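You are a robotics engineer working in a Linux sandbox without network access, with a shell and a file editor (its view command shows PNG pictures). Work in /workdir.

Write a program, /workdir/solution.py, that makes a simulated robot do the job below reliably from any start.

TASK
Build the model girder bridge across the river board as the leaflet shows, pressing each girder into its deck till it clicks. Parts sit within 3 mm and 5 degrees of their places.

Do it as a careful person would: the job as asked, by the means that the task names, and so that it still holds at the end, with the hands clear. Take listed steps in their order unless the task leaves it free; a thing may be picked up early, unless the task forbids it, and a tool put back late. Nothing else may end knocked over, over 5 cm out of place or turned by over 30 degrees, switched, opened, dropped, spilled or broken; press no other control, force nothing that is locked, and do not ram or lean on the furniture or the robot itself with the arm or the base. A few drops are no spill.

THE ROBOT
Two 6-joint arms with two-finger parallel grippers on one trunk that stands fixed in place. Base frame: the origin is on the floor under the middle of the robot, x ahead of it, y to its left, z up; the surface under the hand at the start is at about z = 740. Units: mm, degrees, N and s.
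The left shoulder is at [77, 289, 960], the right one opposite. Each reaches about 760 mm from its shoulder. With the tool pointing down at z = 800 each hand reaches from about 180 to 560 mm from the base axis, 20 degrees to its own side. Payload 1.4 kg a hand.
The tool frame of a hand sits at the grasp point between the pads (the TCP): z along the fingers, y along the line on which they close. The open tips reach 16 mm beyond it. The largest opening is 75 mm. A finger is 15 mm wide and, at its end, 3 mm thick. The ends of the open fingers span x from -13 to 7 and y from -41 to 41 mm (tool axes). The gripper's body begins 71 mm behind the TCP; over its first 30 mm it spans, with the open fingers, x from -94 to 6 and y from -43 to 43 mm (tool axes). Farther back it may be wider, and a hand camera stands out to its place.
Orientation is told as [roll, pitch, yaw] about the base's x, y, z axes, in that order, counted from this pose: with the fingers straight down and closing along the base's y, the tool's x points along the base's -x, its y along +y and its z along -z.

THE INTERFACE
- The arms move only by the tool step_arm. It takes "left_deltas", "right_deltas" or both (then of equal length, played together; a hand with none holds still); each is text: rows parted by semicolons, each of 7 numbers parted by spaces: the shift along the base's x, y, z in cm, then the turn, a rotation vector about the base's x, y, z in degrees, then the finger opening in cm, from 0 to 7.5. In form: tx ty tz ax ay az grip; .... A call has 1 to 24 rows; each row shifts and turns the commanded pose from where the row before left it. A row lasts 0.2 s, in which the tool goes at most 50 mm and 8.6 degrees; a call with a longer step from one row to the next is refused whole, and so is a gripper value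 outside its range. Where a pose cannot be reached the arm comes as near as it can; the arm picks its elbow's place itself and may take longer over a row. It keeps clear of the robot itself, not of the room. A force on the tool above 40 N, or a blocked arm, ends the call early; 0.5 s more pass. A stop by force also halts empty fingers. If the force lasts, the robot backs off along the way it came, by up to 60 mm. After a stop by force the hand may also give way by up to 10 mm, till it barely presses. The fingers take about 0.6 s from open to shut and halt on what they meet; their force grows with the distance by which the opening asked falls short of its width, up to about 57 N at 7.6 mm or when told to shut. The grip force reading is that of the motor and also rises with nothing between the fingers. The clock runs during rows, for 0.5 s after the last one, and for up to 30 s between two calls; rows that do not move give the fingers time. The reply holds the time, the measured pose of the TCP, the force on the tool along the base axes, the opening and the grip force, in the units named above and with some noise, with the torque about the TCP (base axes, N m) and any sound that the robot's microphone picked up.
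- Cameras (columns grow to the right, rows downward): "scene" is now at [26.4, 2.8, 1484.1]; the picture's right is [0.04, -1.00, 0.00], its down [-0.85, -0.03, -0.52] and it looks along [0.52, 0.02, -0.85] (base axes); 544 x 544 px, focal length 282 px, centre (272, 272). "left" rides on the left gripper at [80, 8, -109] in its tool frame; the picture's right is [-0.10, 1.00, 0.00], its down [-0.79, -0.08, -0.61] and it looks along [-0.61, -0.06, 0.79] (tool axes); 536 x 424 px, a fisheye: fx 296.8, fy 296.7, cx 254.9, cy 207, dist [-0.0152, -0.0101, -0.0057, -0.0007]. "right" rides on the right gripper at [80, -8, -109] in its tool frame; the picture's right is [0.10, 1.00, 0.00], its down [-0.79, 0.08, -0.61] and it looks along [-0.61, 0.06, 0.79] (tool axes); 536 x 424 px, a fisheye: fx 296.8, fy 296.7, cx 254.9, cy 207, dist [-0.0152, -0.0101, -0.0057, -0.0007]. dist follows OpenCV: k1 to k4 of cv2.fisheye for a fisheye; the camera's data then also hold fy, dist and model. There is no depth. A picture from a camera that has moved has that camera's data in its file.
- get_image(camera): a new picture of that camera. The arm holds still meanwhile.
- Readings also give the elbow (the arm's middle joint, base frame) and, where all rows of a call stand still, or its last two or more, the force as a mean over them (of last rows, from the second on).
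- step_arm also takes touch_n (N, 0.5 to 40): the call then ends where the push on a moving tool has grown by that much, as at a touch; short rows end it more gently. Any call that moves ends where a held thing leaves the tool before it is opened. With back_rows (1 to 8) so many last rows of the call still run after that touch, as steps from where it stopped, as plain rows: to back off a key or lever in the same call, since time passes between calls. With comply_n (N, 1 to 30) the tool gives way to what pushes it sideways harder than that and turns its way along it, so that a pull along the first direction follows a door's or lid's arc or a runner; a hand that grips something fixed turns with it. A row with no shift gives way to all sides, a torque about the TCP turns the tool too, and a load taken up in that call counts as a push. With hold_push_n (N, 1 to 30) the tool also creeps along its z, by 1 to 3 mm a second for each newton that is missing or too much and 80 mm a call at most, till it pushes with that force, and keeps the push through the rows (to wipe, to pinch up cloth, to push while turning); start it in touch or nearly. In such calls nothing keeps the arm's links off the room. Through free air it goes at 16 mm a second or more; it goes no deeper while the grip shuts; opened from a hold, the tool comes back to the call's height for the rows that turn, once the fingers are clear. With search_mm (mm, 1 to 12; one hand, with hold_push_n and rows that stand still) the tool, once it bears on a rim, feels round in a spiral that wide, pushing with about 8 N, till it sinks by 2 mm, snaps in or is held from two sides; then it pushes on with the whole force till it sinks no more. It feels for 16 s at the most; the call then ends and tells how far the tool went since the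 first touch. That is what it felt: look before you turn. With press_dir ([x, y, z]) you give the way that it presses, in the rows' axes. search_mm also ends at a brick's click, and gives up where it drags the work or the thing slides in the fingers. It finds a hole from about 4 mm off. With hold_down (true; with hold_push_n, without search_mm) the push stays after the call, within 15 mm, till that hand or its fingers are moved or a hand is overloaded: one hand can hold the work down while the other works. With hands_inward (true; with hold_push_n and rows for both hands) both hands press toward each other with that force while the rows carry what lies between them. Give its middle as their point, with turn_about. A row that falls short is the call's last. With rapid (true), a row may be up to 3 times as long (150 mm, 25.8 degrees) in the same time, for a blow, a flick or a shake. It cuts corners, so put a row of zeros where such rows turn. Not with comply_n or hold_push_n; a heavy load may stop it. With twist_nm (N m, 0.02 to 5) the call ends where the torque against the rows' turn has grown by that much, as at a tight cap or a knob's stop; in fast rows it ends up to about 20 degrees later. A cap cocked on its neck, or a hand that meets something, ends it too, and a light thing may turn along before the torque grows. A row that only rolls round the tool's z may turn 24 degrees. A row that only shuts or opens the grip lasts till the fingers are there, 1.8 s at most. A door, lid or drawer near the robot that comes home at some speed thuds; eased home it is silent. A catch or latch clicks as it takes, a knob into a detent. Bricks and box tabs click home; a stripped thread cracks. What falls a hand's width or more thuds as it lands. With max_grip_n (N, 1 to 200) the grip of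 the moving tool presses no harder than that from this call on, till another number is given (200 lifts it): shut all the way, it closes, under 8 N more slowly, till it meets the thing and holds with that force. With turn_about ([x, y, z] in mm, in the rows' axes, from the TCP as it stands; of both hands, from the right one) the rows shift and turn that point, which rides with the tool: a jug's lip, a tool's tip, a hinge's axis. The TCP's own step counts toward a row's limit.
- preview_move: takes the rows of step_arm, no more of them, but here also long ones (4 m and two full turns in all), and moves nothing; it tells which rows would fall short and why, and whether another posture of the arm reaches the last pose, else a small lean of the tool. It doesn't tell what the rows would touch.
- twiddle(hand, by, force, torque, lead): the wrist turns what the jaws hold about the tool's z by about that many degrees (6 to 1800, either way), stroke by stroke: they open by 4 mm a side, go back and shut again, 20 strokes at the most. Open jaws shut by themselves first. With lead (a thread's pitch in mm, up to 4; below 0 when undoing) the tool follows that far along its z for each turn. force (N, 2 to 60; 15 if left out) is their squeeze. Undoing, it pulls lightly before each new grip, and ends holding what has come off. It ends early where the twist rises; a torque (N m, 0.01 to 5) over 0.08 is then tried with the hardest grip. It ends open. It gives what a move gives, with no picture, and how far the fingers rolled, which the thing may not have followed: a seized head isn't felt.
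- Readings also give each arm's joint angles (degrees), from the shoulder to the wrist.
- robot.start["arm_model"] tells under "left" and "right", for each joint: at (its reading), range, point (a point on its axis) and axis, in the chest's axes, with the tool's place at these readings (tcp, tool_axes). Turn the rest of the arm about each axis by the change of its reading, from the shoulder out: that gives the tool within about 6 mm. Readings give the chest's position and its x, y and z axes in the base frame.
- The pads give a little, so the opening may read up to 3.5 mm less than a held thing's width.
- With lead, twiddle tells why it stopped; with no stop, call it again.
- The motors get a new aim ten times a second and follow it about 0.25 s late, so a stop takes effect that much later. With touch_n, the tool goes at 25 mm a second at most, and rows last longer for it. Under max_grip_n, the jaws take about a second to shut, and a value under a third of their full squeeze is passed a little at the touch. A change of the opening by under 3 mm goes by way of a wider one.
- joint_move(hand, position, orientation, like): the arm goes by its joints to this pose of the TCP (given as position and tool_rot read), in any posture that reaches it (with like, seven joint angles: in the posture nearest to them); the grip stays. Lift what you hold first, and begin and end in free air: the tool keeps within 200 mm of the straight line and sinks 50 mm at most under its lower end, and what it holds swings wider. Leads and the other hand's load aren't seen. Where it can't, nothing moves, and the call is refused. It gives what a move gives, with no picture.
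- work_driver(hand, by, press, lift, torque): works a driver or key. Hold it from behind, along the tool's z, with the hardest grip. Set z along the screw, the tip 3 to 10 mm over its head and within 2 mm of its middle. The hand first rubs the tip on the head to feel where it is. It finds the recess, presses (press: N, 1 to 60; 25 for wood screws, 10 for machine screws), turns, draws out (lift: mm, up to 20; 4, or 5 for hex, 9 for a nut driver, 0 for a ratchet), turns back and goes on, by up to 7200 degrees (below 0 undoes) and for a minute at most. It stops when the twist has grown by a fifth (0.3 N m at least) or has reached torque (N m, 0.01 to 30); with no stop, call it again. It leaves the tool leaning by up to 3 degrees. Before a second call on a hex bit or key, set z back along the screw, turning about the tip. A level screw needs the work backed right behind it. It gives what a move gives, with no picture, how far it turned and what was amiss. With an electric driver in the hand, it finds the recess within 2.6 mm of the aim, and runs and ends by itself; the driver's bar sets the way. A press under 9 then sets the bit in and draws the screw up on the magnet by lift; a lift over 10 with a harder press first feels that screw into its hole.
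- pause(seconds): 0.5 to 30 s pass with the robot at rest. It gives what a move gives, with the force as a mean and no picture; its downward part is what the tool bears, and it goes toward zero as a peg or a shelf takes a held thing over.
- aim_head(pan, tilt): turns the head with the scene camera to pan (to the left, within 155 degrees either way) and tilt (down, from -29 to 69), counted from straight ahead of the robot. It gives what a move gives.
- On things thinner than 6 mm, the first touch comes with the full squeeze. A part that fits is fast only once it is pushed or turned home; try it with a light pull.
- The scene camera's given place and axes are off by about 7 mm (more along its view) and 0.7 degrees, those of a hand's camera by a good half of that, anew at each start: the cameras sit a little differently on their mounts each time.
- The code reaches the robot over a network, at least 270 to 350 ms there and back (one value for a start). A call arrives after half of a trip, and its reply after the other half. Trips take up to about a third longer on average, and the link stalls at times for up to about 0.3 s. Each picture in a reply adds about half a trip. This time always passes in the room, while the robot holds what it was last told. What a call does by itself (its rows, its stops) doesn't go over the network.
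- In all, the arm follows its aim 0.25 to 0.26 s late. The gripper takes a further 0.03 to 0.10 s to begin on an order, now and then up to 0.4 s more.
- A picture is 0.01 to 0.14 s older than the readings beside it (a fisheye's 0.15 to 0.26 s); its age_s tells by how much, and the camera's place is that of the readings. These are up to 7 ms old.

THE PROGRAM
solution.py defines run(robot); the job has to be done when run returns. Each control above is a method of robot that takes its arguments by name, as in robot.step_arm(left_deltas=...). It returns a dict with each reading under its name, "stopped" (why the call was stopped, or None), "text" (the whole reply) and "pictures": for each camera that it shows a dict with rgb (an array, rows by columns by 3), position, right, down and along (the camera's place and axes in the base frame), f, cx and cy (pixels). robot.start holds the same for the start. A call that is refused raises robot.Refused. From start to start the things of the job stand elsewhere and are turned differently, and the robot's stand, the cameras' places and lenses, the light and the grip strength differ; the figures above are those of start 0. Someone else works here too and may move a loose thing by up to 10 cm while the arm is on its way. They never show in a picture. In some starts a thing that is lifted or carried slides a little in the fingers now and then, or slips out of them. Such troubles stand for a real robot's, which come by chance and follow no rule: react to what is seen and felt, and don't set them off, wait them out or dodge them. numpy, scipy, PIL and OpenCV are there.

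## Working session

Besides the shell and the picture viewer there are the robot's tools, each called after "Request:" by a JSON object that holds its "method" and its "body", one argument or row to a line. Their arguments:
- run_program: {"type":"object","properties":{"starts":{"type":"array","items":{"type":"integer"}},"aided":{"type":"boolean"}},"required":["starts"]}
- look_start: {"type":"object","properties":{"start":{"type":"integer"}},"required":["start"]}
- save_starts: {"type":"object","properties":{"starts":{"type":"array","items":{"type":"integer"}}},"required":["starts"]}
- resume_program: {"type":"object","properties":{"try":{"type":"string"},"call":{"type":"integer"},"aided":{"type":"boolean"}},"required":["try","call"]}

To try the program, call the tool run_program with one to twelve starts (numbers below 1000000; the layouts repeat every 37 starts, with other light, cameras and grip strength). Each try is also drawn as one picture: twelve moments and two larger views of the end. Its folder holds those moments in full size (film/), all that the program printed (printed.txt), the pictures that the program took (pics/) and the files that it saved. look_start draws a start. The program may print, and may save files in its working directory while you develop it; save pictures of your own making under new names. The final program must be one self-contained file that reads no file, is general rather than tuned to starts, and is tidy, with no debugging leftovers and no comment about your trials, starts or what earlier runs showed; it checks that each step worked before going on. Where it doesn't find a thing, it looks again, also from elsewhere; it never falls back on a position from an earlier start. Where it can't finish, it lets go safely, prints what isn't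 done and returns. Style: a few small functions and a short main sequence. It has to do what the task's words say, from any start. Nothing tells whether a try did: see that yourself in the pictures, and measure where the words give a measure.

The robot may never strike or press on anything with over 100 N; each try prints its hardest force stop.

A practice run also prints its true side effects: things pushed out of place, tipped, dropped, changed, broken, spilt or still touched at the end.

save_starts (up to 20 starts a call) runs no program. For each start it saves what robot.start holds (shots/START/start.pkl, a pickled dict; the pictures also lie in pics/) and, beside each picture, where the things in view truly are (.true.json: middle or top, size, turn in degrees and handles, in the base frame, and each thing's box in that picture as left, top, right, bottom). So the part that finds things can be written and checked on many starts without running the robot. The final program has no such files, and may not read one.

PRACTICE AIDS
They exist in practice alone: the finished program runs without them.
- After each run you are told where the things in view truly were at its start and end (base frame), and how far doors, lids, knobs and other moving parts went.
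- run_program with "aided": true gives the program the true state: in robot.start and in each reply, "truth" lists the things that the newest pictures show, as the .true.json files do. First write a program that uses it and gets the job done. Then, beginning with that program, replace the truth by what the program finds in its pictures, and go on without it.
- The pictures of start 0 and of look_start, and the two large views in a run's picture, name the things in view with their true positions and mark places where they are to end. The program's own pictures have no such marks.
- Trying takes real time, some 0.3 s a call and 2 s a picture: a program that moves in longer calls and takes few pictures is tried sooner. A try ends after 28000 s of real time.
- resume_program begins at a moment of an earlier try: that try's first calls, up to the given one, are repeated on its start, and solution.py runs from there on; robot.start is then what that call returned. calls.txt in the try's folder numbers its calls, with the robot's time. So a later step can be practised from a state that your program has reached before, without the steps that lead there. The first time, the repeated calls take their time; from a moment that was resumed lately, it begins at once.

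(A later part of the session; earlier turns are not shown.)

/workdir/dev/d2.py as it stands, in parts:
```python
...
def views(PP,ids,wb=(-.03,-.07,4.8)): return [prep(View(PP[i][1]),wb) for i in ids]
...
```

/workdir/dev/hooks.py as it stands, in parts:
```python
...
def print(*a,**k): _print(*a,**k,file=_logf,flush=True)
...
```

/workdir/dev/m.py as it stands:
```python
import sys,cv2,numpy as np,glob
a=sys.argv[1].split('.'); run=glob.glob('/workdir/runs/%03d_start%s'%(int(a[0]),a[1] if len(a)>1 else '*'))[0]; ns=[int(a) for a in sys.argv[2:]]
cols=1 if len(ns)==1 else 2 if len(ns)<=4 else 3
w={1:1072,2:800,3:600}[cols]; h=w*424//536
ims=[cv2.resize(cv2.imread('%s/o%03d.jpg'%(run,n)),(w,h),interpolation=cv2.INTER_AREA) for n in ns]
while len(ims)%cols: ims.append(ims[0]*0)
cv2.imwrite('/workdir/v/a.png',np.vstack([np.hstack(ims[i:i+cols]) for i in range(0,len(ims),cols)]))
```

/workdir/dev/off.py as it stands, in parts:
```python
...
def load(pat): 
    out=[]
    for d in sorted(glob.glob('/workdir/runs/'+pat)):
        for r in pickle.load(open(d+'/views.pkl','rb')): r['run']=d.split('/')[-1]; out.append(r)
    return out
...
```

Request:
{"method": "run_program", "body": {
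  "starts": [4,0],
  "aided": true
}}

```text
start 4: the program crashed; ended at 3125 s after 1072 calls; force stops 0; side effects: none; picture: runs/020_start4/film.png
truly, at the start (base frame, mm): river board middle [452.0, -23.0, 755.0], turned -89.0 degrees; stone abutment middle [409.0, 295.0, 779.0], turned 103.0 degrees; stone abutment middle [573.0, 371.0, 773.0], turned 29.0 degrees; pointed pier footing middle [221.0, 416.0, 759.0], turned -136.0 degrees; stone pier middle [320.0, 427.0, 766.0], turned 11.0 degrees; top bracing middle [197.0, -94.0, 757.0], turned -91.0 degrees; top bracing middle [198.0, 56.0, 757.0], turned -91.0 degrees; bridge deck middle [282.0, -127.0, 760.0], turned -91.0 degrees; bridge deck middle [284.0, 89.0, 760.0], turned -91.0 degrees; lattice girder middle [301.0, -378.0, 787.0], turned -92.0 degrees; lattice girder middle [351.0, -380.0, 787.0], turned -92.0 degrees; lattice girder middle [400.0, -382.0, 787.0], turned -92.0 degrees; lattice girder middle [450.0, -384.0, 787.0], turned -92.0 degrees; masonry board middle [345.0, 320.0, 743.0], turned -90.0 degrees; girder board middle [376.0, -381.0, 750.0], turned -92.0 degrees; deck board middle [240.0, -19.0, 746.0], turned -91.0 degrees
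truly, at the end (base frame, mm): river board middle [452.0, -23.0, 755.0], turned -89.0 degrees; stone abutment middle [456.0, -204.0, 793.0], turned -89.0 degrees; stone abutment middle [449.0, 160.0, 793.0], turned 91.0 degrees; pointed pier footing middle [453.0, -22.0, 774.0], turned 91.0 degrees; stone pier middle [453.0, -22.0, 802.0], turned -89.0 degrees; top bracing middle [197.0, -94.0, 757.0], turned -91.0 degrees; top bracing middle [198.0, 56.0, 757.0], turned -91.0 degrees; bridge deck middle [451.0, 70.0, 823.0], turned -89.0 degrees; bridge deck middle [455.0, -115.0, 823.0], turned -89.0 degrees; lattice girder middle [479.0, -114.0, 859.0], turned 91.0 degrees; lattice girder middle [351.0, -380.0, 787.0], turned -92.0 degrees; lattice girder middle [401.0, -382.0, 787.0], turned -92.0 degrees; lattice girder middle [451.0, -384.0, 787.0], turned -92.0 degrees; girder board middle [376.0, -381.0, 750.0], turned -92.0 degrees; masonry board middle [345.0, 320.0, 743.0], turned -90.0 degrees; deck board middle [240.0, -19.0, 746.0], turned -91.0 degrees
calls 1072 t 3124.5 cpu 928
Traceback (most recent call last):
  File "solution.py", line 1380, in run
    try: (globals().get('trial') or _run)(robot)
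         ~~~~~~~~~~~~~~~~~~~~~~~~~~~~~~~~^^^^^^^
  File "solution.py", line 1288, in run
    build(site, [('girder', deck, flat(x * np.sign(deck.local[0, 0]), 0, 2)) for deck in decks])
    ~~~~~^^^^^^^^^^^^^^^^^^^^^^^^^^^^^^^^^^^^^^^^^^^^^^^^^^^^^^^^^^^^^^^^^^^^^^^^^^^^^^^^^^^^^^^
  File "solution.py", line 1214, in build
    raise Trouble(f'the {jobs[waiting[0]][0]} could not be put in place')
<run_path>.Trouble: the girder could not be put in place

start 0: the program crashed; ended at 2562 s after 820 calls; force stops 0; side effects: bridge abutment1 on the floor; picture: runs/020_start0/film.png
truly, at the start (base frame, mm): river board middle [565.0, 21.0, 755.0], turned -91.0 degrees; stone abutment middle [323.0, 352.0, 773.0], turned -149.0 degrees; stone abutment middle [625.0, 528.0, 773.0], turned 63.0 degrees; pointed pier footing middle [455.0, 352.0, 760.0], turned -24.0 degrees; stone pier middle [392.0, 484.0, 762.0], turned 162.0 degrees; top bracing middle [342.0, -45.0, 757.0], turned -90.0 degrees; top bracing middle [342.0, 105.0, 757.0], turned -90.0 degrees; bridge deck middle [428.0, -78.0, 760.0], turned -90.0 degrees; bridge deck middle [428.0, 138.0, 760.0], turned -90.0 degrees; lattice girder middle [445.0, -391.0, 787.0], turned -76.0 degrees; lattice girder middle [494.0, -379.0, 787.0], turned -76.0 degrees; lattice girder middle [542.0, -367.0, 787.0], turned -76.0 degrees; lattice girder middle [591.0, -355.0, 787.0], turned -76.0 degrees; deck board middle [385.0, 30.0, 746.0], turned -90.0 degrees; girder board middle [518.0, -373.0, 750.0], turned -76.0 degrees; masonry board middle [498.0, 360.0, 743.0], turned -92.0 degrees
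truly, at the end (base frame, mm): river board middle [548.0, 22.0, 755.0], turned -91.0 degrees; stone abutment middle [397.0, -42.0, 20.0], turned 160.0 degrees; stone abutment middle [625.0, 528.0, 773.0], turned 63.0 degrees; pointed pier footing middle [548.0, 22.0, 774.0], turned -91.0 degrees; stone pier middle [392.0, 484.0, 762.0], turned 162.0 degrees; top bracing middle [342.0, -45.0, 757.0], turned -90.0 degrees; top bracing middle [303.0, 96.0, 752.0], turned -94.0 degrees; bridge deck middle [428.0, -78.0, 760.0], turned -90.0 degrees; bridge deck middle [444.0, 143.0, 760.0], turned -91.0 degrees; lattice girder middle [445.0, -391.0, 787.0], turned -76.0 degrees; lattice girder middle [494.0, -379.0, 787.0], turned -76.0 degrees; lattice girder middle [542.0, -367.0, 787.0], turned -76.0 degrees; lattice girder middle [591.0, -355.0, 787.0], turned -76.0 degrees; girder board middle [518.0, -373.0, 750.0], turned -76.0 degrees; masonry board middle [498.0, 360.0, 743.0], turned -92.0 degrees; deck board middle [385.0, 30.0, 746.0], turned -90.0 degrees
calls 820 t 2562.0 cpu 781
Traceback (most recent call last):
  File "solution.py", line 1380, in run
    try: (globals().get('trial') or _run)(robot)
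         ~~~~~~~~~~~~~~~~~~~~~~~~~~~~~~~~^^^^^^^
  File "solution.py", line 1284, in run
    build(site, [('abutment', river, flat(0, -182.6, 20, 180)), ('abutment', river, flat(0, 182.6, 20)), ('footing', river, flat(0, 0, 20))])
    ~~~~~^^^^^^^^^^^^^^^^^^^^^^^^^^^^^^^^^^^^^^^^^^^^^^^^^^^^^^^^^^^^^^^^^^^^^^^^^^^^^^^^^^^^^^^^^^^^^^^^^^^^^^^^^^^^^^^^^^^^^^^^^^^^^^^^^^^^
  File "solution.py", line 1214, in build
    raise Trouble(f'the {jobs[waiting[0]][0]} could not be put in place')
<run_path>.Trouble: the abutment could not be put in place
```

```bash
cd /workdir; grep -v '  move\|swing\|^  #' runs/020_start4/log.txt | cut -c1-220 | head -150
```

```text
== install abutment [0 -182.6 20] call 57 t 162.7 cpu 37
  take abutment 1 104 10.1 [0 1 0] [0.3 0 -0.9] [-4.6 0 48.8]
  route rest 10.062674394991186
   hover [0.5 -0.7 2.6 0 0.2 0.2]
   down [-0.1 -0.9 0.5 0 -0.3 0.1] [0.1 0.6 -0.1 -0.2 -0.2 0.3] [2.4 -0.9 10.4]
   left [0.1 -0.6 0.9 0.2 -0.5 0]
  take abutment 0 103 0.0 [0 -1 0] [-0.5 0 -0.9] [5.7 0 47.9]
  route seat 0.009871647749044473
   hover [0.6 0.1 11.6 0.1 -0.1 -0.1]
   down [0.7 -0.3 0.3 0.1 -0.1 0] [0 0.6 0 -0.4 -0.1 0] [-3.4 -0.1 9.2]
   left [0.2 0.2 0.2 -0.2 -0.5 -0.2]
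== install abutment [0 182.6 20] call 110 t 263.2 cpu 52
  take abutment 1 100 0.1 [0 1 0] [0.6 0 -0.8] [-6.7 0 46.8]
  route seat 0.03046002352544808
   hover [-0.2 -0.8 12 0.1 -0.2 0.1]
   down [0.5 -0.5 0.2 0.2 0.1 0] [0 0.4 0.6 -1.2 -0.2 0] [-6.4 2.3 8.3]
   left [0.4 -0.6 0.1 0 -0.3 -0.1]
== install footing [0 0 20] call 135 t 312.8 cpu 60
  take footing 1 178 9.6 [0 1 0] [0.2 0 -1] [16.6 0 22.5]
   STOP 144 stopped in row 4 (left hand): the held thing left the tool; the commanded pose is now the measured one
   TEXT 144 ['stopped in row 4 (left hand): the held thing left the tool; the commanded pose is now the measured one']
Trying again: the left arm was stopped: stopped in row 4 (left hand): the held thing left the tool; the commanded pose is now the measured one.
== install footing [0 0 20] call 147 t 341.9 cpu 68
  take footing 1 116 14.6 [0 1 0] [-0.6 0 -0.8] [3.6 0 22.4]
  route rest 14.098200234569429
   hover [1.1 -0.2 2.7 -0.2 -0.4 0.1]
   down [1.4 -1.3 1.6 0.3 -1.2 -0.1] [0.1 0.3 0.1 -0.1 -1.1 0.2] [-3.2 2.5 8.5]
   left [1.2 -1.4 1.2 -0.1 0 0]
  take footing 1 107 2.4 [0 -1 0] [-0.2 0 -1] [3.4 0 22.5]
  route seat 1.4365723440497455
   hover [-0.1 -0.2 11.2 -0.2 0.2 -0.1]
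   down [-0.2 -2.3 10.1 -0.2 -0.1 -0.2] [0.1 0.5 1.4 -2 0.1 0] [-3.6 3.8 17.4]
   hover [1.7 1 13.3 -0.2 -0.1 0.3]
   down [0 0.2 0.4 -0.2 0.1 0.1] [0 0.4 0.3 -0.7 0.3 0] [1.9 -2.1 4]
   left [-0.3 0.2 0.4 -0.2 -0.4 -0.1]
== install pier [0 0 40] call 206 t 453.3 cpu 89
  take pier 1 105 0.3 [0 -1 0] [-0.3 0 -0.9] [4.6 0 31.8]
  route seat 0.17474976782271023
   hover [0.9 -0.7 9.4 0 0.1 -0.1]
   down [0.2 -0.7 -0.3 -0.2 0.1 -0.2] [-0.1 0.2 0.4 -0.5 0.1 -0.2] [0.4 -0.6 4.5]
   left [-0.1 -0.5 -0.3 0.5 -0.1 0.3]
== install deck [0 -92.2 76] call 231 t 503.4 cpu 100
  take deck 0 152 0.8 [-1 0 0] [0 0.5 -0.9] [0 9.3 18.4]
  route seat 0.07135874749761245
   hover [0.7 0.1 10.3 -0.1 -0.1 0.3]
   down [-0.1 -1.1 1.2 -0.1 0.1 -0.1] [0.1 0.7 -0.1 -0.6 0.1 -0.1] [-0.5 0.2 8.1]
   left [0.2 -1.5 1.7 -0.2 -0.1 -0.2]
== install deck [0 92.2 76] call 257 t 555.9 cpu 108
  take deck 1 87 0.7 [1 0 0] [0 -0.5 -0.9] [0 -9.3 18.4]
  route seat 0.026233103086000548
   hover [1 0.3 12.4 0.1 0 0.1]
   down [0.8 -0.4 1 0.1 -0.1 0] [0.2 0.1 0.6 -0.6 -0.1 0.1] [-1.7 2.1 7.5]
   left [0.8 0.3 1.3 0.1 -0.2 0]
== install girder [23.5 0 2] call 286 t 614.0 cpu 116
  take girder 0 118 0.5 [-1 0 0] [0 -0.8 -0.6] [0 4.8 73.7]
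  route seat 0.3542759353336057
   hover [0.4 6.3 15.1 2 0 0.2]
   down [0.7 12 14.6 4.6 -1.1 0.5] [-0.2 0.5 -0.1 0.3 -3.8 0.1] [-1.2 0 16.2]
   TEXT 315 ['heard: snap']
   hover [-0.4 -3.2 5.7 -1.2 0.2 0]
   down [0.4 -0.8 4.5 2.1 -0.1 0.3] [0.1 0.8 -0.2 -0.6 -1.2 0] [-0.8 -0.6 16.1]
   press 3 [-0.6 -1.1 4.6 1.6 -0.1 0] [0.4 0.4 -0.1 0 -3.5 0.5] [-0.7 -4.5 10.3]
   press 6 [-0.3 -0.6 3.8 1.2 -0.1 0.1] [0.3 0.4 0.2 0 -4.9 0.4] [-1.4 -3.7 13.2]
   press 9 [-0.3 -0.3 2.8 1.1 0.1 0] [0.2 0.5 0.3 0.2 -6.6 0.2] [1 -5.6 17.9]
   press 12 [-0.6 0 1.7 0.9 0.2 0] [0.2 0.7 0.3 0.4 -8.2 0.1] [-3.8 -7 21.9]
   press 16 [-1 0.3 0.7 0.6 0.6 0] [0.1 0.8 0.6 0.2 -10.3 0.1] [-0.7 -7.5 23.3]
   press 20 [-2.1 -0.1 -1 0.5 0.9 0.1] [0.1 0.8 0.7 0 -12.6 0.3] [-0.8 -6.2 26.5]
   pressed [0.1 0.3 3.3 1.3 0.3 0.1]
   left [0.4 0.2 3.4 1.4 -0.1 0.4]
Trying again: the girder does not sit right.
== install girder [23.5 0 2] call 331 t 708.9 cpu 129
Trying again: the girder was not found.
== install girder [23.5 0 2] call 400 t 924.5 cpu 199
Trying again: the girder was not found.
== install girder [23.5 0 2] call 462 t 1113.6 cpu 254
Trying again: the girder was not found.
== install girder [23.5 0 2] call 531 t 1331.5 cpu 322
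Trying again: the girder was not found.
== install girder [23.5 0 2] call 593 t 1523.5 cpu 393
Trying again: the girder was not found.
== install girder [23.5 0 2] call 655 t 1729.0 cpu 457
Trying again: the girder was not found.
== install girder [23.5 0 2] call 727 t 1962.4 cpu 528
Trying again: the girder was not found.
== install girder [23.5 0 2] call 791 t 2166.1 cpu 604
Trying again: the girder was not found.
== install girder [23.5 0 2] call 859 t 2388.4 cpu 674
Trying again: the girder was not found.
== install girder [23.5 0 2] call 935 t 2660.1 cpu 754
Trying again: the girder was not found.
== install girder [23.5 0 2] call 1000 t 2887.2 cpu 840
Trying again: the girder was not found.
right [-0.5 -10.9 -3.5 0 -1.3 -0.2] [-0.7 0.3 0.3 0.1 2.2 -0.5 0 0 0 0 0 0 -0.1 0.6 0 0.3 0.1 0.1] [4.4 0.6 -7.4 0 -0.5 -0.2]
left [11 -9.3 -3.9 0.5 -1.3 -0.1] [-0.2 0.4 0.2 2.7 0 2.3 0 -0.1 0 0 0 0.1 -0.2 0.7 0 0.2 0.4 0] [0 -2.8 5.5 0.2 -0.5 0.2]
```

```bash
cd /workdir && for r in 020_start4 020_start0; do ls runs/$r | grep -v '^o[0-9]' | tr '\n' ' '; echo; stat -c '%y %n' runs/$r/o004.jpg runs/$r/o0{5,9}?.jpg runs/$r/o33?.jpg runs/$r/o80?.jpg runs/$r/log.txt runs/$r/film.png | cut -c12-19,36-; ls runs/$r/pics | wc -l; done; head -5 runs/020_start4/calls.txt | cut -c1-250; nproc; uptime
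```

```text
calls.txt film film.png log.txt pics printed.txt solution.py start.pkl views.pkl 
05:33:32 runs/020_start4/o051.jpg
05:33:38 runs/020_start4/o053.jpg
05:33:45 runs/020_start4/o055.jpg
05:33:51 runs/020_start4/o057.jpg
05:34:01 runs/020_start4/o059.jpg
05:35:21 runs/020_start4/o092.jpg
05:35:31 runs/020_start4/o097.jpg
05:35:44 runs/020_start4/o099.jpg
05:48:19 runs/020_start4/o334.jpg
05:48:28 runs/020_start4/o336.jpg
05:48:36 runs/020_start4/o338.jpg
06:20:51 runs/020_start4/o800.jpg
06:21:03 runs/020_start4/o804.jpg
06:21:11 runs/020_start4/o806.jpg
06:21:19 runs/020_start4/o808.jpg
06:40:55 runs/020_start4/log.txt
00:00:00 runs/020_start4/film.png
802
calls.txt film film.png log.txt pics printed.txt solution.py start.pkl views.pkl 
05:30:52 runs/020_start0/o004.jpg
05:33:05 runs/020_start0/o052.jpg
05:33:17 runs/020_start0/o055.jpg
05:33:28 runs/020_start0/o058.jpg
05:35:18 runs/020_start0/o094.jpg
05:35:28 runs/020_start0/o098.jpg
05:50:49 runs/020_start0/o330.jpg
05:50:58 runs/020_start0/o332.jpg
05:51:07 runs/020_start0/o334.jpg
05:51:21 runs/020_start0/o337.jpg
06:23:16 runs/020_start0/o800.jpg
06:23:30 runs/020_start0/o803.jpg
06:23:47 runs/020_start0/o806.jpg
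06:24:00 runs/020_start0/o809.jpg
06:24:40 runs/020_start0/log.txt
00:00:00 runs/020_start0/film.png
646
1 4.1 s step_arm
2 5.6 s aim_head
3 6.0 s get_image
4 11.1 s step_arm
5 11.5 s get_image
2
 06:43:21 up  3:44,  0 users,  load average: 0.46, 0.33, 0.40stat: cannot statx 'runs/020_start4/o004.jpg': No such file or directory
```

```bash
cd /workdir && awk '/== install girder/{n++} n==1' runs/020_start4/log.txt | cut -c1-200
```

```text
== install girder [23.5 0 2] call 286 t 614.0 cpu 116
  take girder 0 118 0.5 [-1 0 0] [0 -0.8 -0.6] [0 4.8 73.7]
  swing left 288 at [270 440 975] miss [-0.8 -1.1 -2.7 -0.4 0.8 0.3] q [37 5 10 72 0 0]
  swing right 290 at [301.6 -343.9 852.4] miss [2.2 -0.5 -0.5 -0.1 0.3 0.3] q [27 31 34 54 -44 -48]
  #291 rack ok 0.10/-265 0.09/-280 0.06/-286 0.10/-232 0.08/-310 0.07/-209 0.58/180 0.58/181 0.58/179 d[-3.1 -2.1 3.5 -0.7 1.2 0.6] err[0.3 -10.1 0.3 -0.6]
  #291 rack ok 0.58/205 0.59/205 0.59/205 d[-0.1 0.1 0.1 0 0 0] err[0.2 -10.1 0.3 -0.6]
  #291 girder ok 0.58/33 0.58/32 0.58/33 d[0 0 0 0 0 0] err[-0.3 -9.7 -0.4 -0.6]
  move right 292 calls 1 miss [-0.7 -0.7 -0.2 0.1 -0.3 -0.3]
  #293 girder ok 0.65/16 0.67/18 0.66/18 d[-0.9 -1.7 0.4 -0.1 0.1 0.2] err[-0.7 -11 -0.4 -0.4]
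  move right 294 calls 1 miss [0.7 -0.2 -1.5 0.3 -0.4 0]
  #295 girder ok 0.70/16 0.71/16 0.71/16 d[-0.3 -0.5 0.2 -0.1 0 -0.1] err[-0.8 -11.3 -0.4 -0.5]
  move right 296 calls 1 miss [0.5 0.6 -0.4 0 0 0.1]
  #299 girder ok 0.72/8 0.72/8 0.73/8 d[-0.1 -0.6 0.4 0.2 -0.1 -0.2] err[-1.4 -11.4 -0.2 0.5]
  route seat 0.3542759353336057
  swing right 301 at [478.8 -128.9 989.9] miss [0.4 1.8 -0.3 0.5 0.1 -0.4] q [4 36 -13 66 47 93]
  #302 girder ok 0.57/5 0.56/5 0.65/7 d[-0.1 2.5 1.3 -0.2 -0.1 -0.4] err[0.3 -12.3 6.8 -1]
  #302 river board ok 0.44/19 0.13/-269 0.68/245 0.08/-399 0.07/-508 0.13/-279 0.68/244 0.68/244 0.68/244 d[1.6 2.4 1 0.5 -0.2 -0.2] err[1.2 -9.1 0.5 0]
  #302 river board ok 0.68/264 0.68/263 0.68/265 d[0 0.1 -0.2 0 0 0] err[1.1 -9.1 0.5 -0.1]
  #302 deck ok 0.75/75 0.75/74 d[0 0 0.1 0 0 0] err[-0.3 -10.2 0.7 -0.3]
  #304 girder ok 0.42/2 0.42/2 0.41/2 d[0 0.1 0 0.1 0 0] err[0.3 -12.2 6.4 -0.5]
  #304 river board ok 0.68/288 0.68/289 0.68/289 d[0.6 0.6 0.4 0 -0.1 0.1] err[1.2 -9 0.5 0.1]
  #304 deck ok 0.73/112 0.74/115 d[0 0.1 0.1 0 0 0] err[-0.1 -10.1 0.7 -0.2]
  move right 305 calls 1 miss [0 -0.4 -5 -1.2 -0.2 0.2]
  move right 306 calls 1 miss [0.4 -2 -5.6 -1.7 0.1 0]
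  move right 307 calls 1 miss [-0.4 -3.8 -5.3 -2 -0.1 -0.2]
   hover [0.4 6.3 15.1 2 0 0.2]
  #309 girder ok 0.31/0 0.38/1 0.34/0 d[-0.1 -0.2 -0.3 -0.1 -0.1 0.1] err[-0.7 -10.1 2.7 -0.7]
  #309 river board ok 0.68/287 0.68/288 0.68/288 d[-0.5 -3 -5.2 -0.8 0.3 0] err[1.2 -8.9 0.5 0.1]
  #309 deck ok 0.73/103 0.74/105 d[0.1 0 0.1 0 0 0] err[-0.8 -10 0.7 -0.1]
   down [0.7 12 14.6 4.6 -1.1 0.5] [-0.2 0.5 -0.1 0.3 -3.8 0.1] [-1.2 0 16.2]
  #312 girder ok 0.34/0 0.36/1 0.39/1 d[0 -0.1 -0.2 -0.9 0 0.2] err[0 -8.2 8.4 -0.6]
  #312 river board ok 0.67/281 0.67/282 0.67/284 d[0.9 0.2 1.1 0.1 -0.1 -0.2] err[1.2 -9 0.5 0]
  #312 deck ok 0.71/106 0.72/110 d[0 -0.2 0.2 0 0 0] err[-0.1 -9.1 0.8 -0.1]
  move right 313 calls 1 miss [0.3 -1.5 -0.2 0 0.1 -0.3]
  move right 314 calls 1 miss [0.4 -0.4 -1.8 0 0.1 -0.1]
   TEXT 315 ['heard: snap']
  move right 315 calls 1 miss [0.1 1.7 3.7 1.2 -0.2 0]
   hover [-0.4 -3.2 5.7 -1.2 0.2 0]
  #317 girder ok 0.44/2 0.44/2 0.50/4 d[0.1 -2.6 -1.2 0.9 0.1 0.2] err[-1.4 -11 3.5 -0.1]
  #317 river board ok 0.67/275 0.67/277 0.67/277 d[-1.6 0.4 -1.5 -0.1 0.2 0.2] err[1.2 -8.9 0.4 0.1]
  #317 deck ok 0.73/121 0.75/125 d[0 -0.2 0.1 0 0 -0.2] err[-0.2 -9.3 0.8 -0.5]
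   down [0.4 -0.8 4.5 2.1 -0.1 0.3] [0.1 0.8 -0.2 -0.6 -1.2 0] [-0.8 -0.6 16.1]
   press 3 [-0.6 -1.1 4.6 1.6 -0.1 0] [0.4 0.4 -0.1 0 -3.5 0.5] [-0.7 -4.5 10.3]
   press 6 [-0.3 -0.6 3.8 1.2 -0.1 0.1] [0.3 0.4 0.2 0 -4.9 0.4] [-1.4 -3.7 13.2]
   press 9 [-0.3 -0.3 2.8 1.1 0.1 0] [0.2 0.5 0.3 0.2 -6.6 0.2] [1 -5.6 17.9]
   press 12 [-0.6 0 1.7 0.9 0.2 0] [0.2 0.7 0.3 0.4 -8.2 0.1] [-3.8 -7 21.9]
   press 16 [-1 0.3 0.7 0.6 0.6 0] [0.1 0.8 0.6 0.2 -10.3 0.1] [-0.7 -7.5 23.3]
   press 20 [-2.1 -0.1 -1 0.5 0.9 0.1] [0.1 0.8 0.7 0 -12.6 0.3] [-0.8 -6.2 26.5]
  #324 girder ok 0.39/1 0.40/1 0.40/2 d[0 -0.1 0.4 0 0 0.1] err[-3.3 -11 -0.3 -0.3]
  #324 river board ok 0.65/249 0.67/268 0.67/267 d[-4.5 -1.4 -5.2 -0.9 0.5 0.3] err[1.1 -8.7 0.4 0.1]
  #324 deck ok 0.73/119 0.74/126 d[0 0.2 0.1 0 0 -0.1] err[-0.2 -10.9 0.8 0.3]
   pressed [0.1 0.3 3.3 1.3 0.3 0.1]
  #328 river board ok 0.62/214 0.64/230 0.64/231 d[3.9 2.2 6.7 0.6 -0.4 -0.4] err[1.2 -8.7 0.5 0]
  #328 girder ok 0.47/11 0.47/11 0.47/11 d[0.1 0 0 0 -0.1 0] err[0.4 -11.6 2.8 -0.5]
   left [0.4 0.2 3.4 1.4 -0.1 0.4]
Trying again: the girder does not sit right.
```

```bash
cd /workdir && for r in runs/012*; do echo $r $(ls -t --time-style=full-iso -l $r/*.jpg $r/*.txt $r/*.pkl 2>/dev/null | awk '{print substr($7,1,8)}' | sort | sed -n '1p;$p'); done; python dev/m.py 20.4 299 302 304 309 317 328
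```

```text
runs/012_start1 00:00:00 04:40:55
runs/012_start13 00:00:00 04:41:06
runs/012_start17 00:00:00 04:41:05
runs/012_start24 00:00:00 04:41:32
runs/012_start27 00:00:00 04:41:05
runs/012_start3 00:00:00 04:41:29
runs/012_start30 00:00:00 04:41:31
runs/012_start9 00:00:00 04:41:28
```

View /workdir/v/a.png

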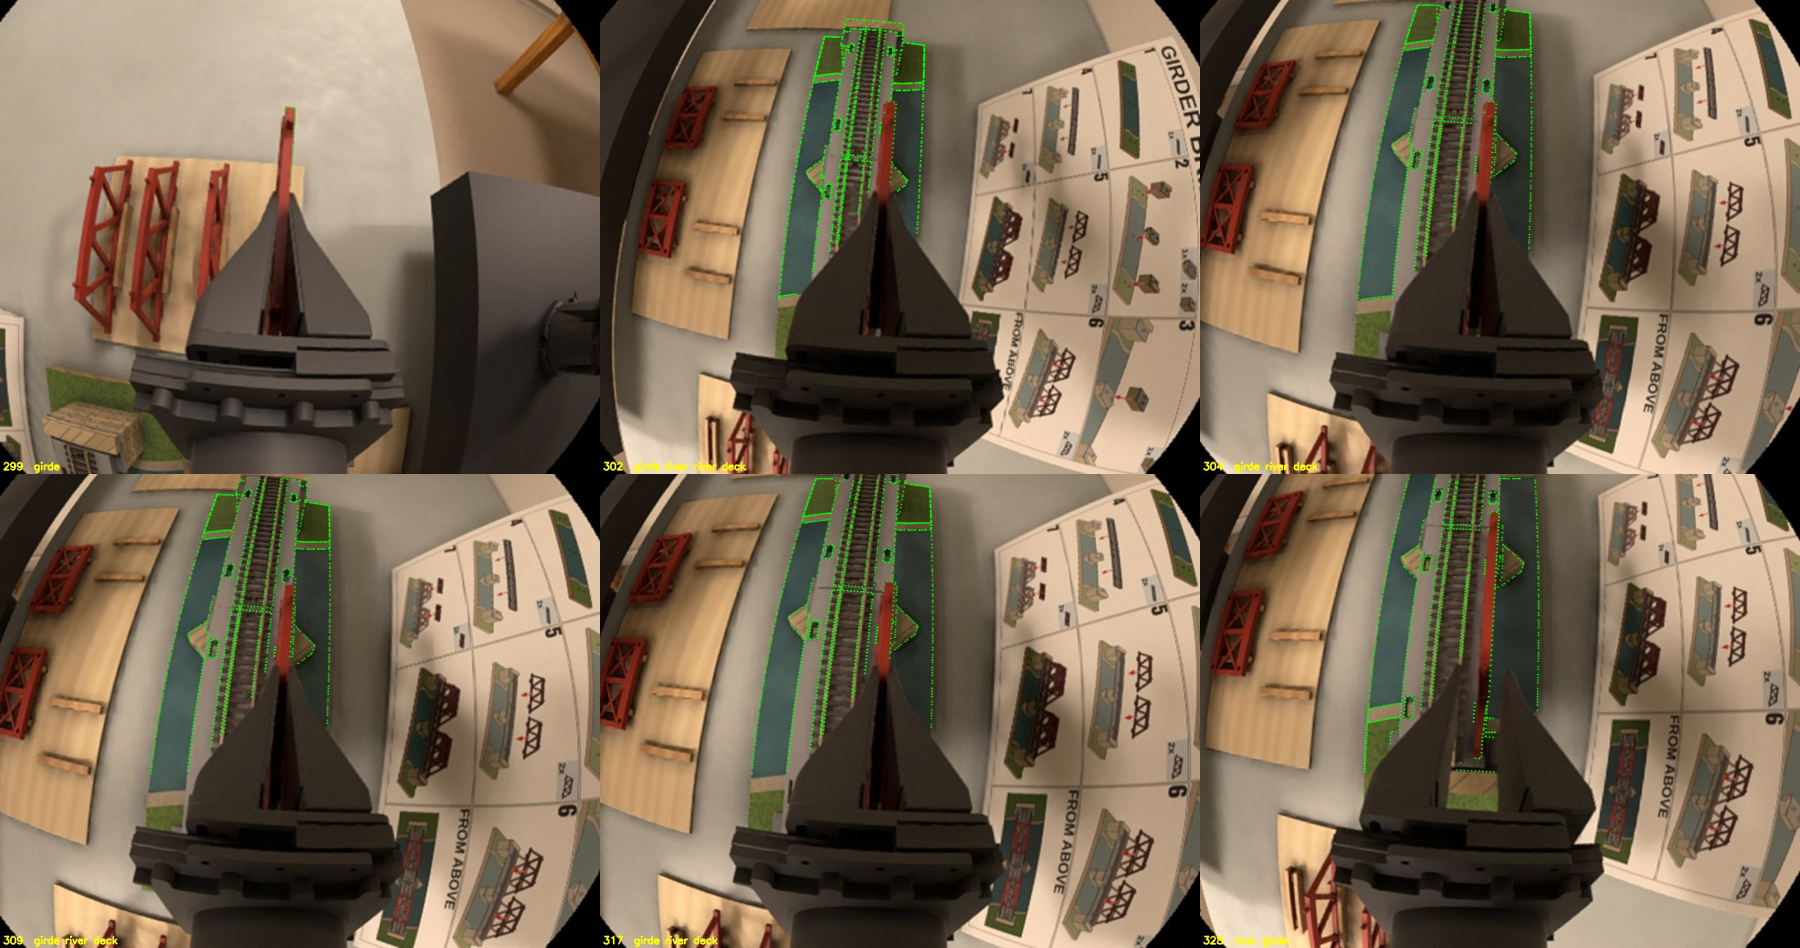

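```bash
cd /workdir && grep -v '  move\|swing\|river board ok' runs/020_start0/log.txt | cut -c1-200 | sed -n '1,110p'
```

```text
  pull 1 -2.5405785906423466 [0 1 0] [0.5 0 -0.9] [-27.7 0 38.4]
   pulled [569.2 21.3 740.1] -1.056504633352319 [-0.2 -0.2 -0.3 3.3 -0.6 -0.6] [10.4 -3.2 0.3] 5.8
   pulled [559.9 21.6 740.1] -1.1379393176234525 [-0.2 -0.3 -0.4 4 -1.1 -0.5] [10.9 -4.2 -2.3] 5.8
   pulled [551.9 22 740.1] -1.1388618402675668 [-0.2 -0.4 -0.5 4.5 -1.6 -0.3] [9.5 -3.1 -2.2] 5.8
  #43 rack ok 0.61/158 0.61/156 0.61/156 0.08/-251 0.06/-320 0.09/-268 d[58.8 -29 0.5 -0.1 -0.1 14.5] err[5.8 -1.9 0.3 -0.4]
  #45 rack ok 0.62/249 0.10/-352 0.62/249 0.20/-271 0.09/-340 0.08/-329 d[-0.3 0.1 0.9 -0.1 -0.1 0] err[5.9 -1.6 0.5 -0.4]
  #47 deck ok 0.66/130 0.66/129 0.51/48 0.53/56 0.50/40 0.47/25 d[61.4 -105.1 13.4 -0.3 -0.4 0.6] err[4.4 -1.3 0.8 -0.2]
  #47 deck ok 0.66/81 0.66/80 0.56/48 0.61/66 0.46/17 0.45/9 d[62.1 110.9 13 0 -0.1 0.9] err[5.1 -1 0.4 0]
  #47 bracing ok 0.67/80 0.68/82 0.67/80 0.67/81 0.37/-16 0.67/80 d[-22.6 -70.8 10.5 0.4 -0.3 0.9] err[5.8 0.1 -2.5 0.1]
  #47 bracing ok 0.64/33 0.65/35 0.60/26 0.65/34 0.24/-27 0.65/35 d[-21.8 82 9.1 0.8 -0.6 1.1] err[6.3 2.4 -3.9 0.2]
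  #49 deck ok 0.50/62 0.69/187 0.55/95 0.46/29 0.51/61 0.50/52 d[0.3 0 -0.6 0.4 0 0.2] err[5.2 -0.5 -0.1 0]
  #52 deck ok 0.74/230 0.74/230 0.57/106 0.56/104 0.56/96 0.50/59 d[0.1 1 -0.1 0.2 -0.1 0.1] err[5.5 0.5 0.2 0]
  #55 bracing ok 0.69/100 0.70/106 0.69/101 0.69/105 0.19/-84 0.24/-68 d[-0.9 -0.2 1.3 -0.3 0.2 0] err[4.7 0.1 -1.1 0.1]
  #58 bracing ok 0.71/110 0.71/111 0.71/111 0.71/111 0.25/-64 0.71/112 d[0.3 -2.8 1.1 -1 0.4 -0.5] err[6.7 1.5 -2.7 -0.4]
  #60 abutment ok 0.34/-16 0.22/-33 0.19/-22 0.16/-45 0.17/-42 0.69/15 d[-118.2 -40.8 -0.8 -1 -0.8 121.9] err[5.8 2.2 -0.6 -0.2]
  #60 abutment NO 0.34/-15 0.22/-27 0.17/-23 0.20/-31 0.15/-48 0.15/-52 d[0 0 0 0 0 0] err
  #60 footing ok 0.59/24 0.57/19 0.35/-10 0.16/-37 0.17/-20 0.30/-14 d[15.5 -41.3 5.2 1.9 1.8 66.3] err[7.3 1.2 -0.4 -0.6]
  #60 pier ok 0.69/30 0.69/30 0.18/-26 0.17/-29 0.22/-13 0.26/-14 d[-45.6 92.8 -1.6 -0.5 -0.6 72.2] err[7.4 3.4 -0.5 -0.6]
  #62 abutment ok 0.70/52 0.34/-18 0.22/-42 0.42/0 0.19/-39 0.19/-25 d[1.2 -0.2 -1.8 0.3 1.1 0.8] err[7.1 1.7 -1.8 0.6]
  #64 footing ok 0.65/39 0.66/39 0.57/25 0.33/-14 0.34/-13 0.17/-23 d[-0.4 0.2 0.9 0.9 0.7 0.5] err[6.9 1.3 0.9 -0.1]
  #66 pier ok 0.71/40 0.23/-27 0.49/10 0.22/-28 0.60/24 0.29/-18 d[-0.6 -0.1 0.4 0.7 2 0.6] err[6.8 3.1 0.5 0.1]
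  #68 abutment NO 0.11/-30 0.16/-38 0.22/-23 0.07/-34 0.09/-29 0.23/-23 d[0 0 0 0 0 0] err
  #70 abutment NO 0.31/-11 0.19/-19 0.24/-16 0.19/-16 0.14/-22 0.24/-24 d[0 0 0 0 0 0] err
  #72 abutment ok 0.72/35 0.52/12 0.37/-4 0.72/35 0.42/0 0.49/7 d[184.7 135.4 2.6 -0.4 0.6 -25.7] err[6 2.2 2.7 0.4]
  #74 river board NO 0.00/-6 0.00/-6 0.00/-6 d[0 0 0 0 0 0] err
  #74 abutment ok 0.74/70 0.46/8 0.30/-27 0.47/7 0.48/12 0.33/-18 d[1.3 5.1 3.1 0.7 -1.1 -0.5] err[6.4 6.8 4.9 -0.1]
== install abutment [0 -182.6 20] call 74 t 178.4 cpu 39
  take abutment 1 103 10.2 [0 -1 0] [-0.5 0 -0.9] [5.7 0 47.9]
  #76 abutment ok 0.62/36 0.21/-21 0.62/35 0.22/-39 0.20/-43 0.09/-32 0.62/35 0.62/35 0.62/36 d[-0.1 1 0.8 0 -0.4 -0.3] err[6.6 1.9 -1.1 0.5]
  #76 abutment ok 0.62/39 0.62/39 0.62/39 d[0 0.1 0 0 0 0] err[6.6 1.9 -1.1 0.5]
  #79 abutment ok 0.59/33 0.59/32 0.59/32 d[0.3 -0.3 0.1 0 -0.1 0] err[6.6 1.9 -1.1 0.5]
  #81 abutment ok 0.60/28 0.60/29 0.60/29 d[0 -0.5 0 0 0 -0.2] err[6.6 1.8 -1.1 0.5]
  #85 abutment ok 0.55/31 0.55/31 0.55/31 d[0.3 0.5 0.3 0.7 0.3 0] err[6.6 2.9 -1.3 0.5]
  route rest 10.09375464288694
  #87 abutment ok 0.60/38 0.60/38 0.60/38 d[-0.1 -0.1 0 -0.1 0.1 0] err[7.6 3 1.2 0]
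  #89 abutment ok 0.59/36 0.59/36 0.59/36 d[-0.1 0 0 0 0.1 0] err[6.3 1.7 0.7 -0.3]
   hover [0.6 -0.8 0.5 -0.2 0.1 0.4]
  #94 abutment ok 0.52/24 0.54/26 0.54/26 d[-0.1 -0.1 0.1 -0.1 0.1 0] err[6.8 2.6 -0.3 -0.8]
   down [1.9 -1 0.3 -0.1 -0.8 0.3] [0 0.6 -0.5 0.6 -0.4 0.3] [0.7 0 5.7]
  #98 abutment NO 0.12/-29 0.13/-26 0.23/-10 d[0 0 0 0 0 0] err
Trying again: the abutment is not where it was.
== install abutment [0 182.6 20] call 101 t 228.4 cpu 47
  #103 abutment NO 0.17/-32 0.22/-31 0.12/-48 0.09/-50 0.10/-44 0.10/-42 d[0 0 0 0 0 0] err
  #105 abutment NO 0.22/-25 0.22/-25 0.25/-28 0.12/-43 0.10/-46 0.19/-31 d[0 0 0 0 0 0] err
  #107 abutment NO 0.30/-10 0.25/-14 0.13/-28 0.38/-2 0.32/-8 0.33/-6 d[0 0 0 0 0 0] err
   TEXT 108 ['heard: thud, thud, thud']
  #109 abutment NO 0.26/-16 0.27/-13 0.27/-14 0.22/-21 0.17/-29 0.24/-20 d[0 0 0 0 0 0] err
  #111 abutment NO 0.14/-25 0.20/-22 0.25/-19 0.18/-32 0.21/-15 0.22/-19 d[0 0 0 0 0 0] err
  #114 abutment NO 0.12/-47 0.24/-27 0.13/-33 0.16/-33 0.23/-23 0.10/-45 d[0 0 0 0 0 0] err
  #117 abutment NO 0.34/-4 0.16/-11 0.16/-10 0.12/-17 0.26/-13 0.30/-9 d[0 0 0 0 0 0] err
  #120 abutment ok 0.12/-34 0.27/-22 0.12/-36 0.28/-20 0.35/-7 0.43/0 d[-139.9 -135.2 1.2 50.8 84.2 45.4] err[-194.1 -549.3 -14.1 -63.9]
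  #122 abutment NO 0.08/-41 0.09/-53 0.14/-43 0.26/-12 0.21/-26 0.09/-37 d[0 0 0 0 0 0] err
  #124 abutment NO 0.10/-41 0.10/-31 0.12/-42 0.11/-37 0.12/-38 0.11/-33 d[0 0 0 0 0 0] err
  #127 abutment NO 0.30/-6 0.33/-4 0.07/-36 0.28/-8 0.34/-3 0.08/-34 d[0 0 0 0 0 0] err
  #129 abutment ok 0.11/-42 0.27/-19 0.26/-31 0.09/-40 0.22/-38 0.42/0 d[17.8 309.1 -20.1 74.2 -75.4 64.5] err[-209 -241.9 1.1 25.4]
  #131 abutment NO 0.32/-22 0.10/-52 0.32/-21 0.22/-43 0.14/-29 0.10/-44 d[0 0 0 0 0 0] err
  #133 abutment NO 0.19/-9 0.15/-14 0.14/-41 0.23/-22 0.15/-28 0.22/-24 d[0 0 0 0 0 0] err
  #135 abutment NO 0.14/-48 0.06/-44 0.13/-44 0.17/-41 0.08/-61 0.09/-32 d[0 0 0 0 0 0] err
  #137 abutment NO 0.30/-5 0.25/-7 0.11/-17 0.32/-3 0.18/-16 0.20/-13 d[0 0 0 0 0 0] err
  #140 abutment NO 0.28/-20 0.24/-26 0.14/-44 0.08/-33 0.16/-41 0.14/-40 d[0 0 0 0 0 0] err
  #142 abutment NO 0.23/-28 0.26/-19 0.13/-44 0.26/-12 0.13/-30 0.16/-26 d[0 0 0 0 0 0] err
  #144 abutment NO 0.38/-3 0.31/-14 0.27/-17 0.31/-14 0.34/-6 0.13/-29 d[0 0 0 0 0 0] err
  #146 abutment NO 0.13/-25 0.12/-40 0.13/-46 0.13/-27 0.13/-41 0.12/-32 d[0 0 0 0 0 0] err
  #149 abutment NO 0.20/-29 0.14/-38 0.20/-15 0.22/-27 0.22/-27 0.13/-23 d[0 0 0 0 0 0] err
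  #151 abutment NO 0.08/-27 0.14/-37 0.09/-49 0.17/-45 0.17/-27 0.15/-22 d[0 0 0 0 0 0] err
  #153 river board NO 0.00/-6 0.00/-6 0.00/-6 d[0 0 0 0 0 0] err
  #153 abutment NO 0.16/-12 0.09/-34 0.12/-19 0.12/-21 0.06/-56 0.08/-26 d[0 0 0 0 0 0] err
  #155 abutment NO 0.28/-14 0.21/-35 0.07/-48 0.18/-17 0.12/-18 0.36/-4 d[0 0 0 0 0 0] err
  #158 abutment NO 0.19/-14 0.09/-22 0.35/-3 0.41/0 0.11/-20 0.28/-13 d[0 0 0 0 0 0] err
  #161 abutment NO 0.11/-35 0.17/-45 0.22/-33 0.06/-50 0.06/-43 0.10/-43 d[0 0 0 0 0 0] err
Trying again: the abutment was not found.
== install footing [0 0 20] call 164 t 423.1 cpu 114
  take footing 1 102 2.5 [0 1 0] [0.5 0 -0.9] [-5.7 0 20.9]
  #166 footing ok 0.72/49 0.26/-28 0.33/-16 0.71/47 0.18/-48 0.28/-24 0.68/42 0.69/44 0.71/48 d[0 0.5 0.1 -0.6 -1.3 0.5] err[6.2 1.6 1 0.1]
  #166 footing ok 0.71/50 0.70/49 0.71/51 d[0.2 -0.1 0 -0.3 -0.6 0] err[6.3 1.6 0.9 0]
  #170 footing ok 0.73/53 0.74/55 0.74/55 d[0.4 2.1 0.7 0.1 -0.4 0.2] err[6.3 1.7 1 0]
  #173 footing ok 0.69/43 0.69/43 0.70/45 d[0 -0.1 -0.6 -0.2 -0.2 0] err[6.3 1.7 0.8 -0.1]
  #178 footing ok 0.65/44 0.65/44 0.65/44 d[1.6 0 0.2 -0.3 -0.9 -0.1] err[7.7 2 1.2 -0.2]
  route seat 1.9543859554994856
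  #180 footing ok 0.66/46 0.66/46 0.67/46 d[0 0 0 0 -0.1 -0.1] err[6.7 1.8 2.5 -0.1]
  #182 footing ok 0.64/43 0.65/44 0.64/43 d[-0.1 0 0 0 0 0] err[6.7 1.3 0.3 0]
   hover [1.8 -1.6 14.4 -0.2 -0.4 -0.2]
  #187 footing ok 0.63/34 0.64/35 0.64/35 d[0.1 0 0 0 0 0] err[7.6 2.5 -0.8 -0.1]
   down [0.6 -0.1 -0.2 0.1 -0.1 -0.2] [-0.1 0.3 0.2 -0.4 -0.1 -0.2] [-3.9 1.9 2.8]
  #191 footing ok 0.68/54 0.68/54 0.68/54 d[0 0 0 0 0 0] err[6.9 1.7 0.4 -0.3]
   left [0.4 -0.3 -0.1 0.1 -0.2 -0.3]
== install abutment [0 -182.6 20] call 191 t 468.8 cpu 123
  #193 abutment NO 0.12/-48 0.20/-34 0.26/-23 0.34/-12 0.08/-38 0.31/-14 d[0 0 0 0 0 0] err
  #195 abutment NO 0.13/-19 0.20/-31 0.14/-22 0.19/-31 0.18/-28 0.13/-27 d[0 0 0 0 0 0] err
  #197 abutment NO 0.14/-26 0.17/-25 0.23/-15 0.17/-29 0.12/-37 0.16/-34 d[0 0 0 0 0 0] err
  #199 abutment NO 0.21/-9 0.22/-25 0.11/-32 0.18/-10 0.13/-16 0.14/-28 d[0 0 0 0 0 0] err
  #201 abutment NO 0.10/-29 0.17/-37 0.15/-38 0.20/-39 0.08/-57 0.16/-35 d[0 0 0 0 0 0] err
  #203 abutment NO 0.21/-24 0.09/-37 0.26/-31 0.17/-16 0.13/-22 0.27/-10 d[0 0 0 0 0 0] err
  #205 abutment NO 0.17/-15 0.13/-22 0.07/-33 0.17/-20 0.05/-31 0.23/-19 d[0 0 0 0 0 0] err
  #207 abutment NO 0.10/-31 0.12/-17 0.21/-19 0.08/-61 0.06/-35 0.07/-29 d[0 0 0 0 0 0] err
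  #209 abutment NO 0.18/-21 0.12/-34 0.35/-3 0.17/-21 0.08/-41 0.25/-11 d[0 0 0 0 0 0] err
  #211 abutment NO 0.12/-30 0.10/-14 0.18/-19 0.17/-30 0.31/-8 0.19/-19 d[0 0 0 0 0 0] err
  #213 abutment NO 0.09/-24 0.09/-24 0.08/-46 0.11/-20 0.09/-18 0.08/-60 d[0 0 0 0 0 0] err
  #215 abutment NO 0.13/-39 0.09/-43 0.18/-46 0.17/-34 0.11/-42 0.13/-16 d[0 0 0 0 0 0] err
  #217 abutment NO 0.20/-25 0.11/-37 0.14/-33 0.11/-37 0.17/-38 0.12/-34 d[0 0 0 0 0 0] err
  #219 abutment NO 0.28/-7 0.32/-5 0.33/-4 0.21/-9 0.09/-35 0.11/-30 d[0 0 0 0 0 0] err
  #221 abutment NO 0.17/-15 0.24/-11 0.25/-11 0.14/-19 0.18/-11 0.16/-6 d[0 0 0 0 0 0] err
  #223 abutment ok 0.13/-55 0.22/-11 0.12/-26 0.25/-5 0.35/-2 0.56/6 d[-63.9 78.7 1.6 -1.7 -5.7 90.6] err[-273.9 -161.7 2.8 -63.9]
  #225 abutment NO 0.12/-21 0.10/-25 0.10/-51 0.13/-23 0.21/-9 0.24/-21 d[0 0 0 0 0 0] err
  #227 abutment NO 0.09/-18 0.10/-34 0.11/-30 0.08/-21 0.12/-34 0.09/-43 d[0 0 0 0 0 0] err
  #229 abutment NO 0.16/-26 0.36/-7 0.15/-37 0.16/-39 0.15/-45 0.15/-32 d[0 0 0 0 0 0] err
  #231 abutment ok 0.46/1 0.18/-8 0.30/-5 0.16/-11 0.47/1 0.32/-6 d[120.6 -350.6 37.8 127.4 1 -126] err[-185.4 -511.2 7.8 -63.5]
  #233 abutment NO 0.22/-22 0.25/-33 0.30/-17 0.31/-13 0.16/-49 0.28/-17 d[0 0 0 0 0 0] err
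  #235 abutment NO 0.10/-44 0.17/-32 0.18/-18 0.09/-67 0.08/-28 0.10/-33 d[0 0 0 0 0 0] err
  #237 abutment NO 0.31/-15 0.00/-6 0.00/-6 0.00/-6 0.00/-6 0.00/-6 d[0 0 0 0 0 0] err
```

```bash
cd /workdir && python - <<'E'
import pickle
V=pickle.load(open('runs/020_start4/views.pkl','rb'))
for v in V:
    if v['no'] in (297,299,302,304,309,312,317,324,328):
        for t in v['truth']:
            if t['name']=='lattice girder' and t['centre'][2]>800: print(v['no'],{k:t[k] for k in t if k not in('name','box')})
E
```

```text
299 {'centre': [302.0, -380.0, 877.0], 'size': [170.0, 5.0, 81.0], 'yaw': -93.0, 'tilt': 0, 'foot_top_z': [836.0, 918.0]}
302 {'centre': [478.0, -111.0, 951.0], 'size': [170.0, 5.0, 81.0], 'yaw': 92.0, 'tilt': 5, 'foot_top_z': [904.0, 998.0]}
304 {'centre': [479.0, -112.0, 872.0], 'size': [170.0, 5.0, 81.0], 'yaw': 91.0, 'tilt': 6, 'foot_top_z': [822.0, 922.0]}
309 {'centre': [479.0, -106.0, 866.0], 'size': [170.0, 5.0, 81.0], 'yaw': 92.0, 'tilt': 1, 'foot_top_z': [826.0, 907.0]}
312 {'centre': [479.0, -110.0, 868.0], 'size': [170.0, 5.0, 81.0], 'yaw': 92.0, 'tilt': 2, 'foot_top_z': [825.0, 912.0]}
317 {'centre': [479.0, -115.0, 858.0], 'size': [170.0, 5.0, 81.0], 'yaw': 91.0, 'tilt': 0, 'foot_top_z': [818.0, 899.0]}
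324 {'centre': [479.0, -113.0, 858.0], 'size': [170.0, 5.0, 81.0], 'yaw': 91.0, 'tilt': 0, 'foot_top_z': [818.0, 899.0]}
328 {'centre': [478.0, -113.0, 859.0], 'size': [170.0, 5.0, 81.0], 'yaw': 91.0, 'tilt': 0, 'foot_top_z': [818.0, 899.0]}
```

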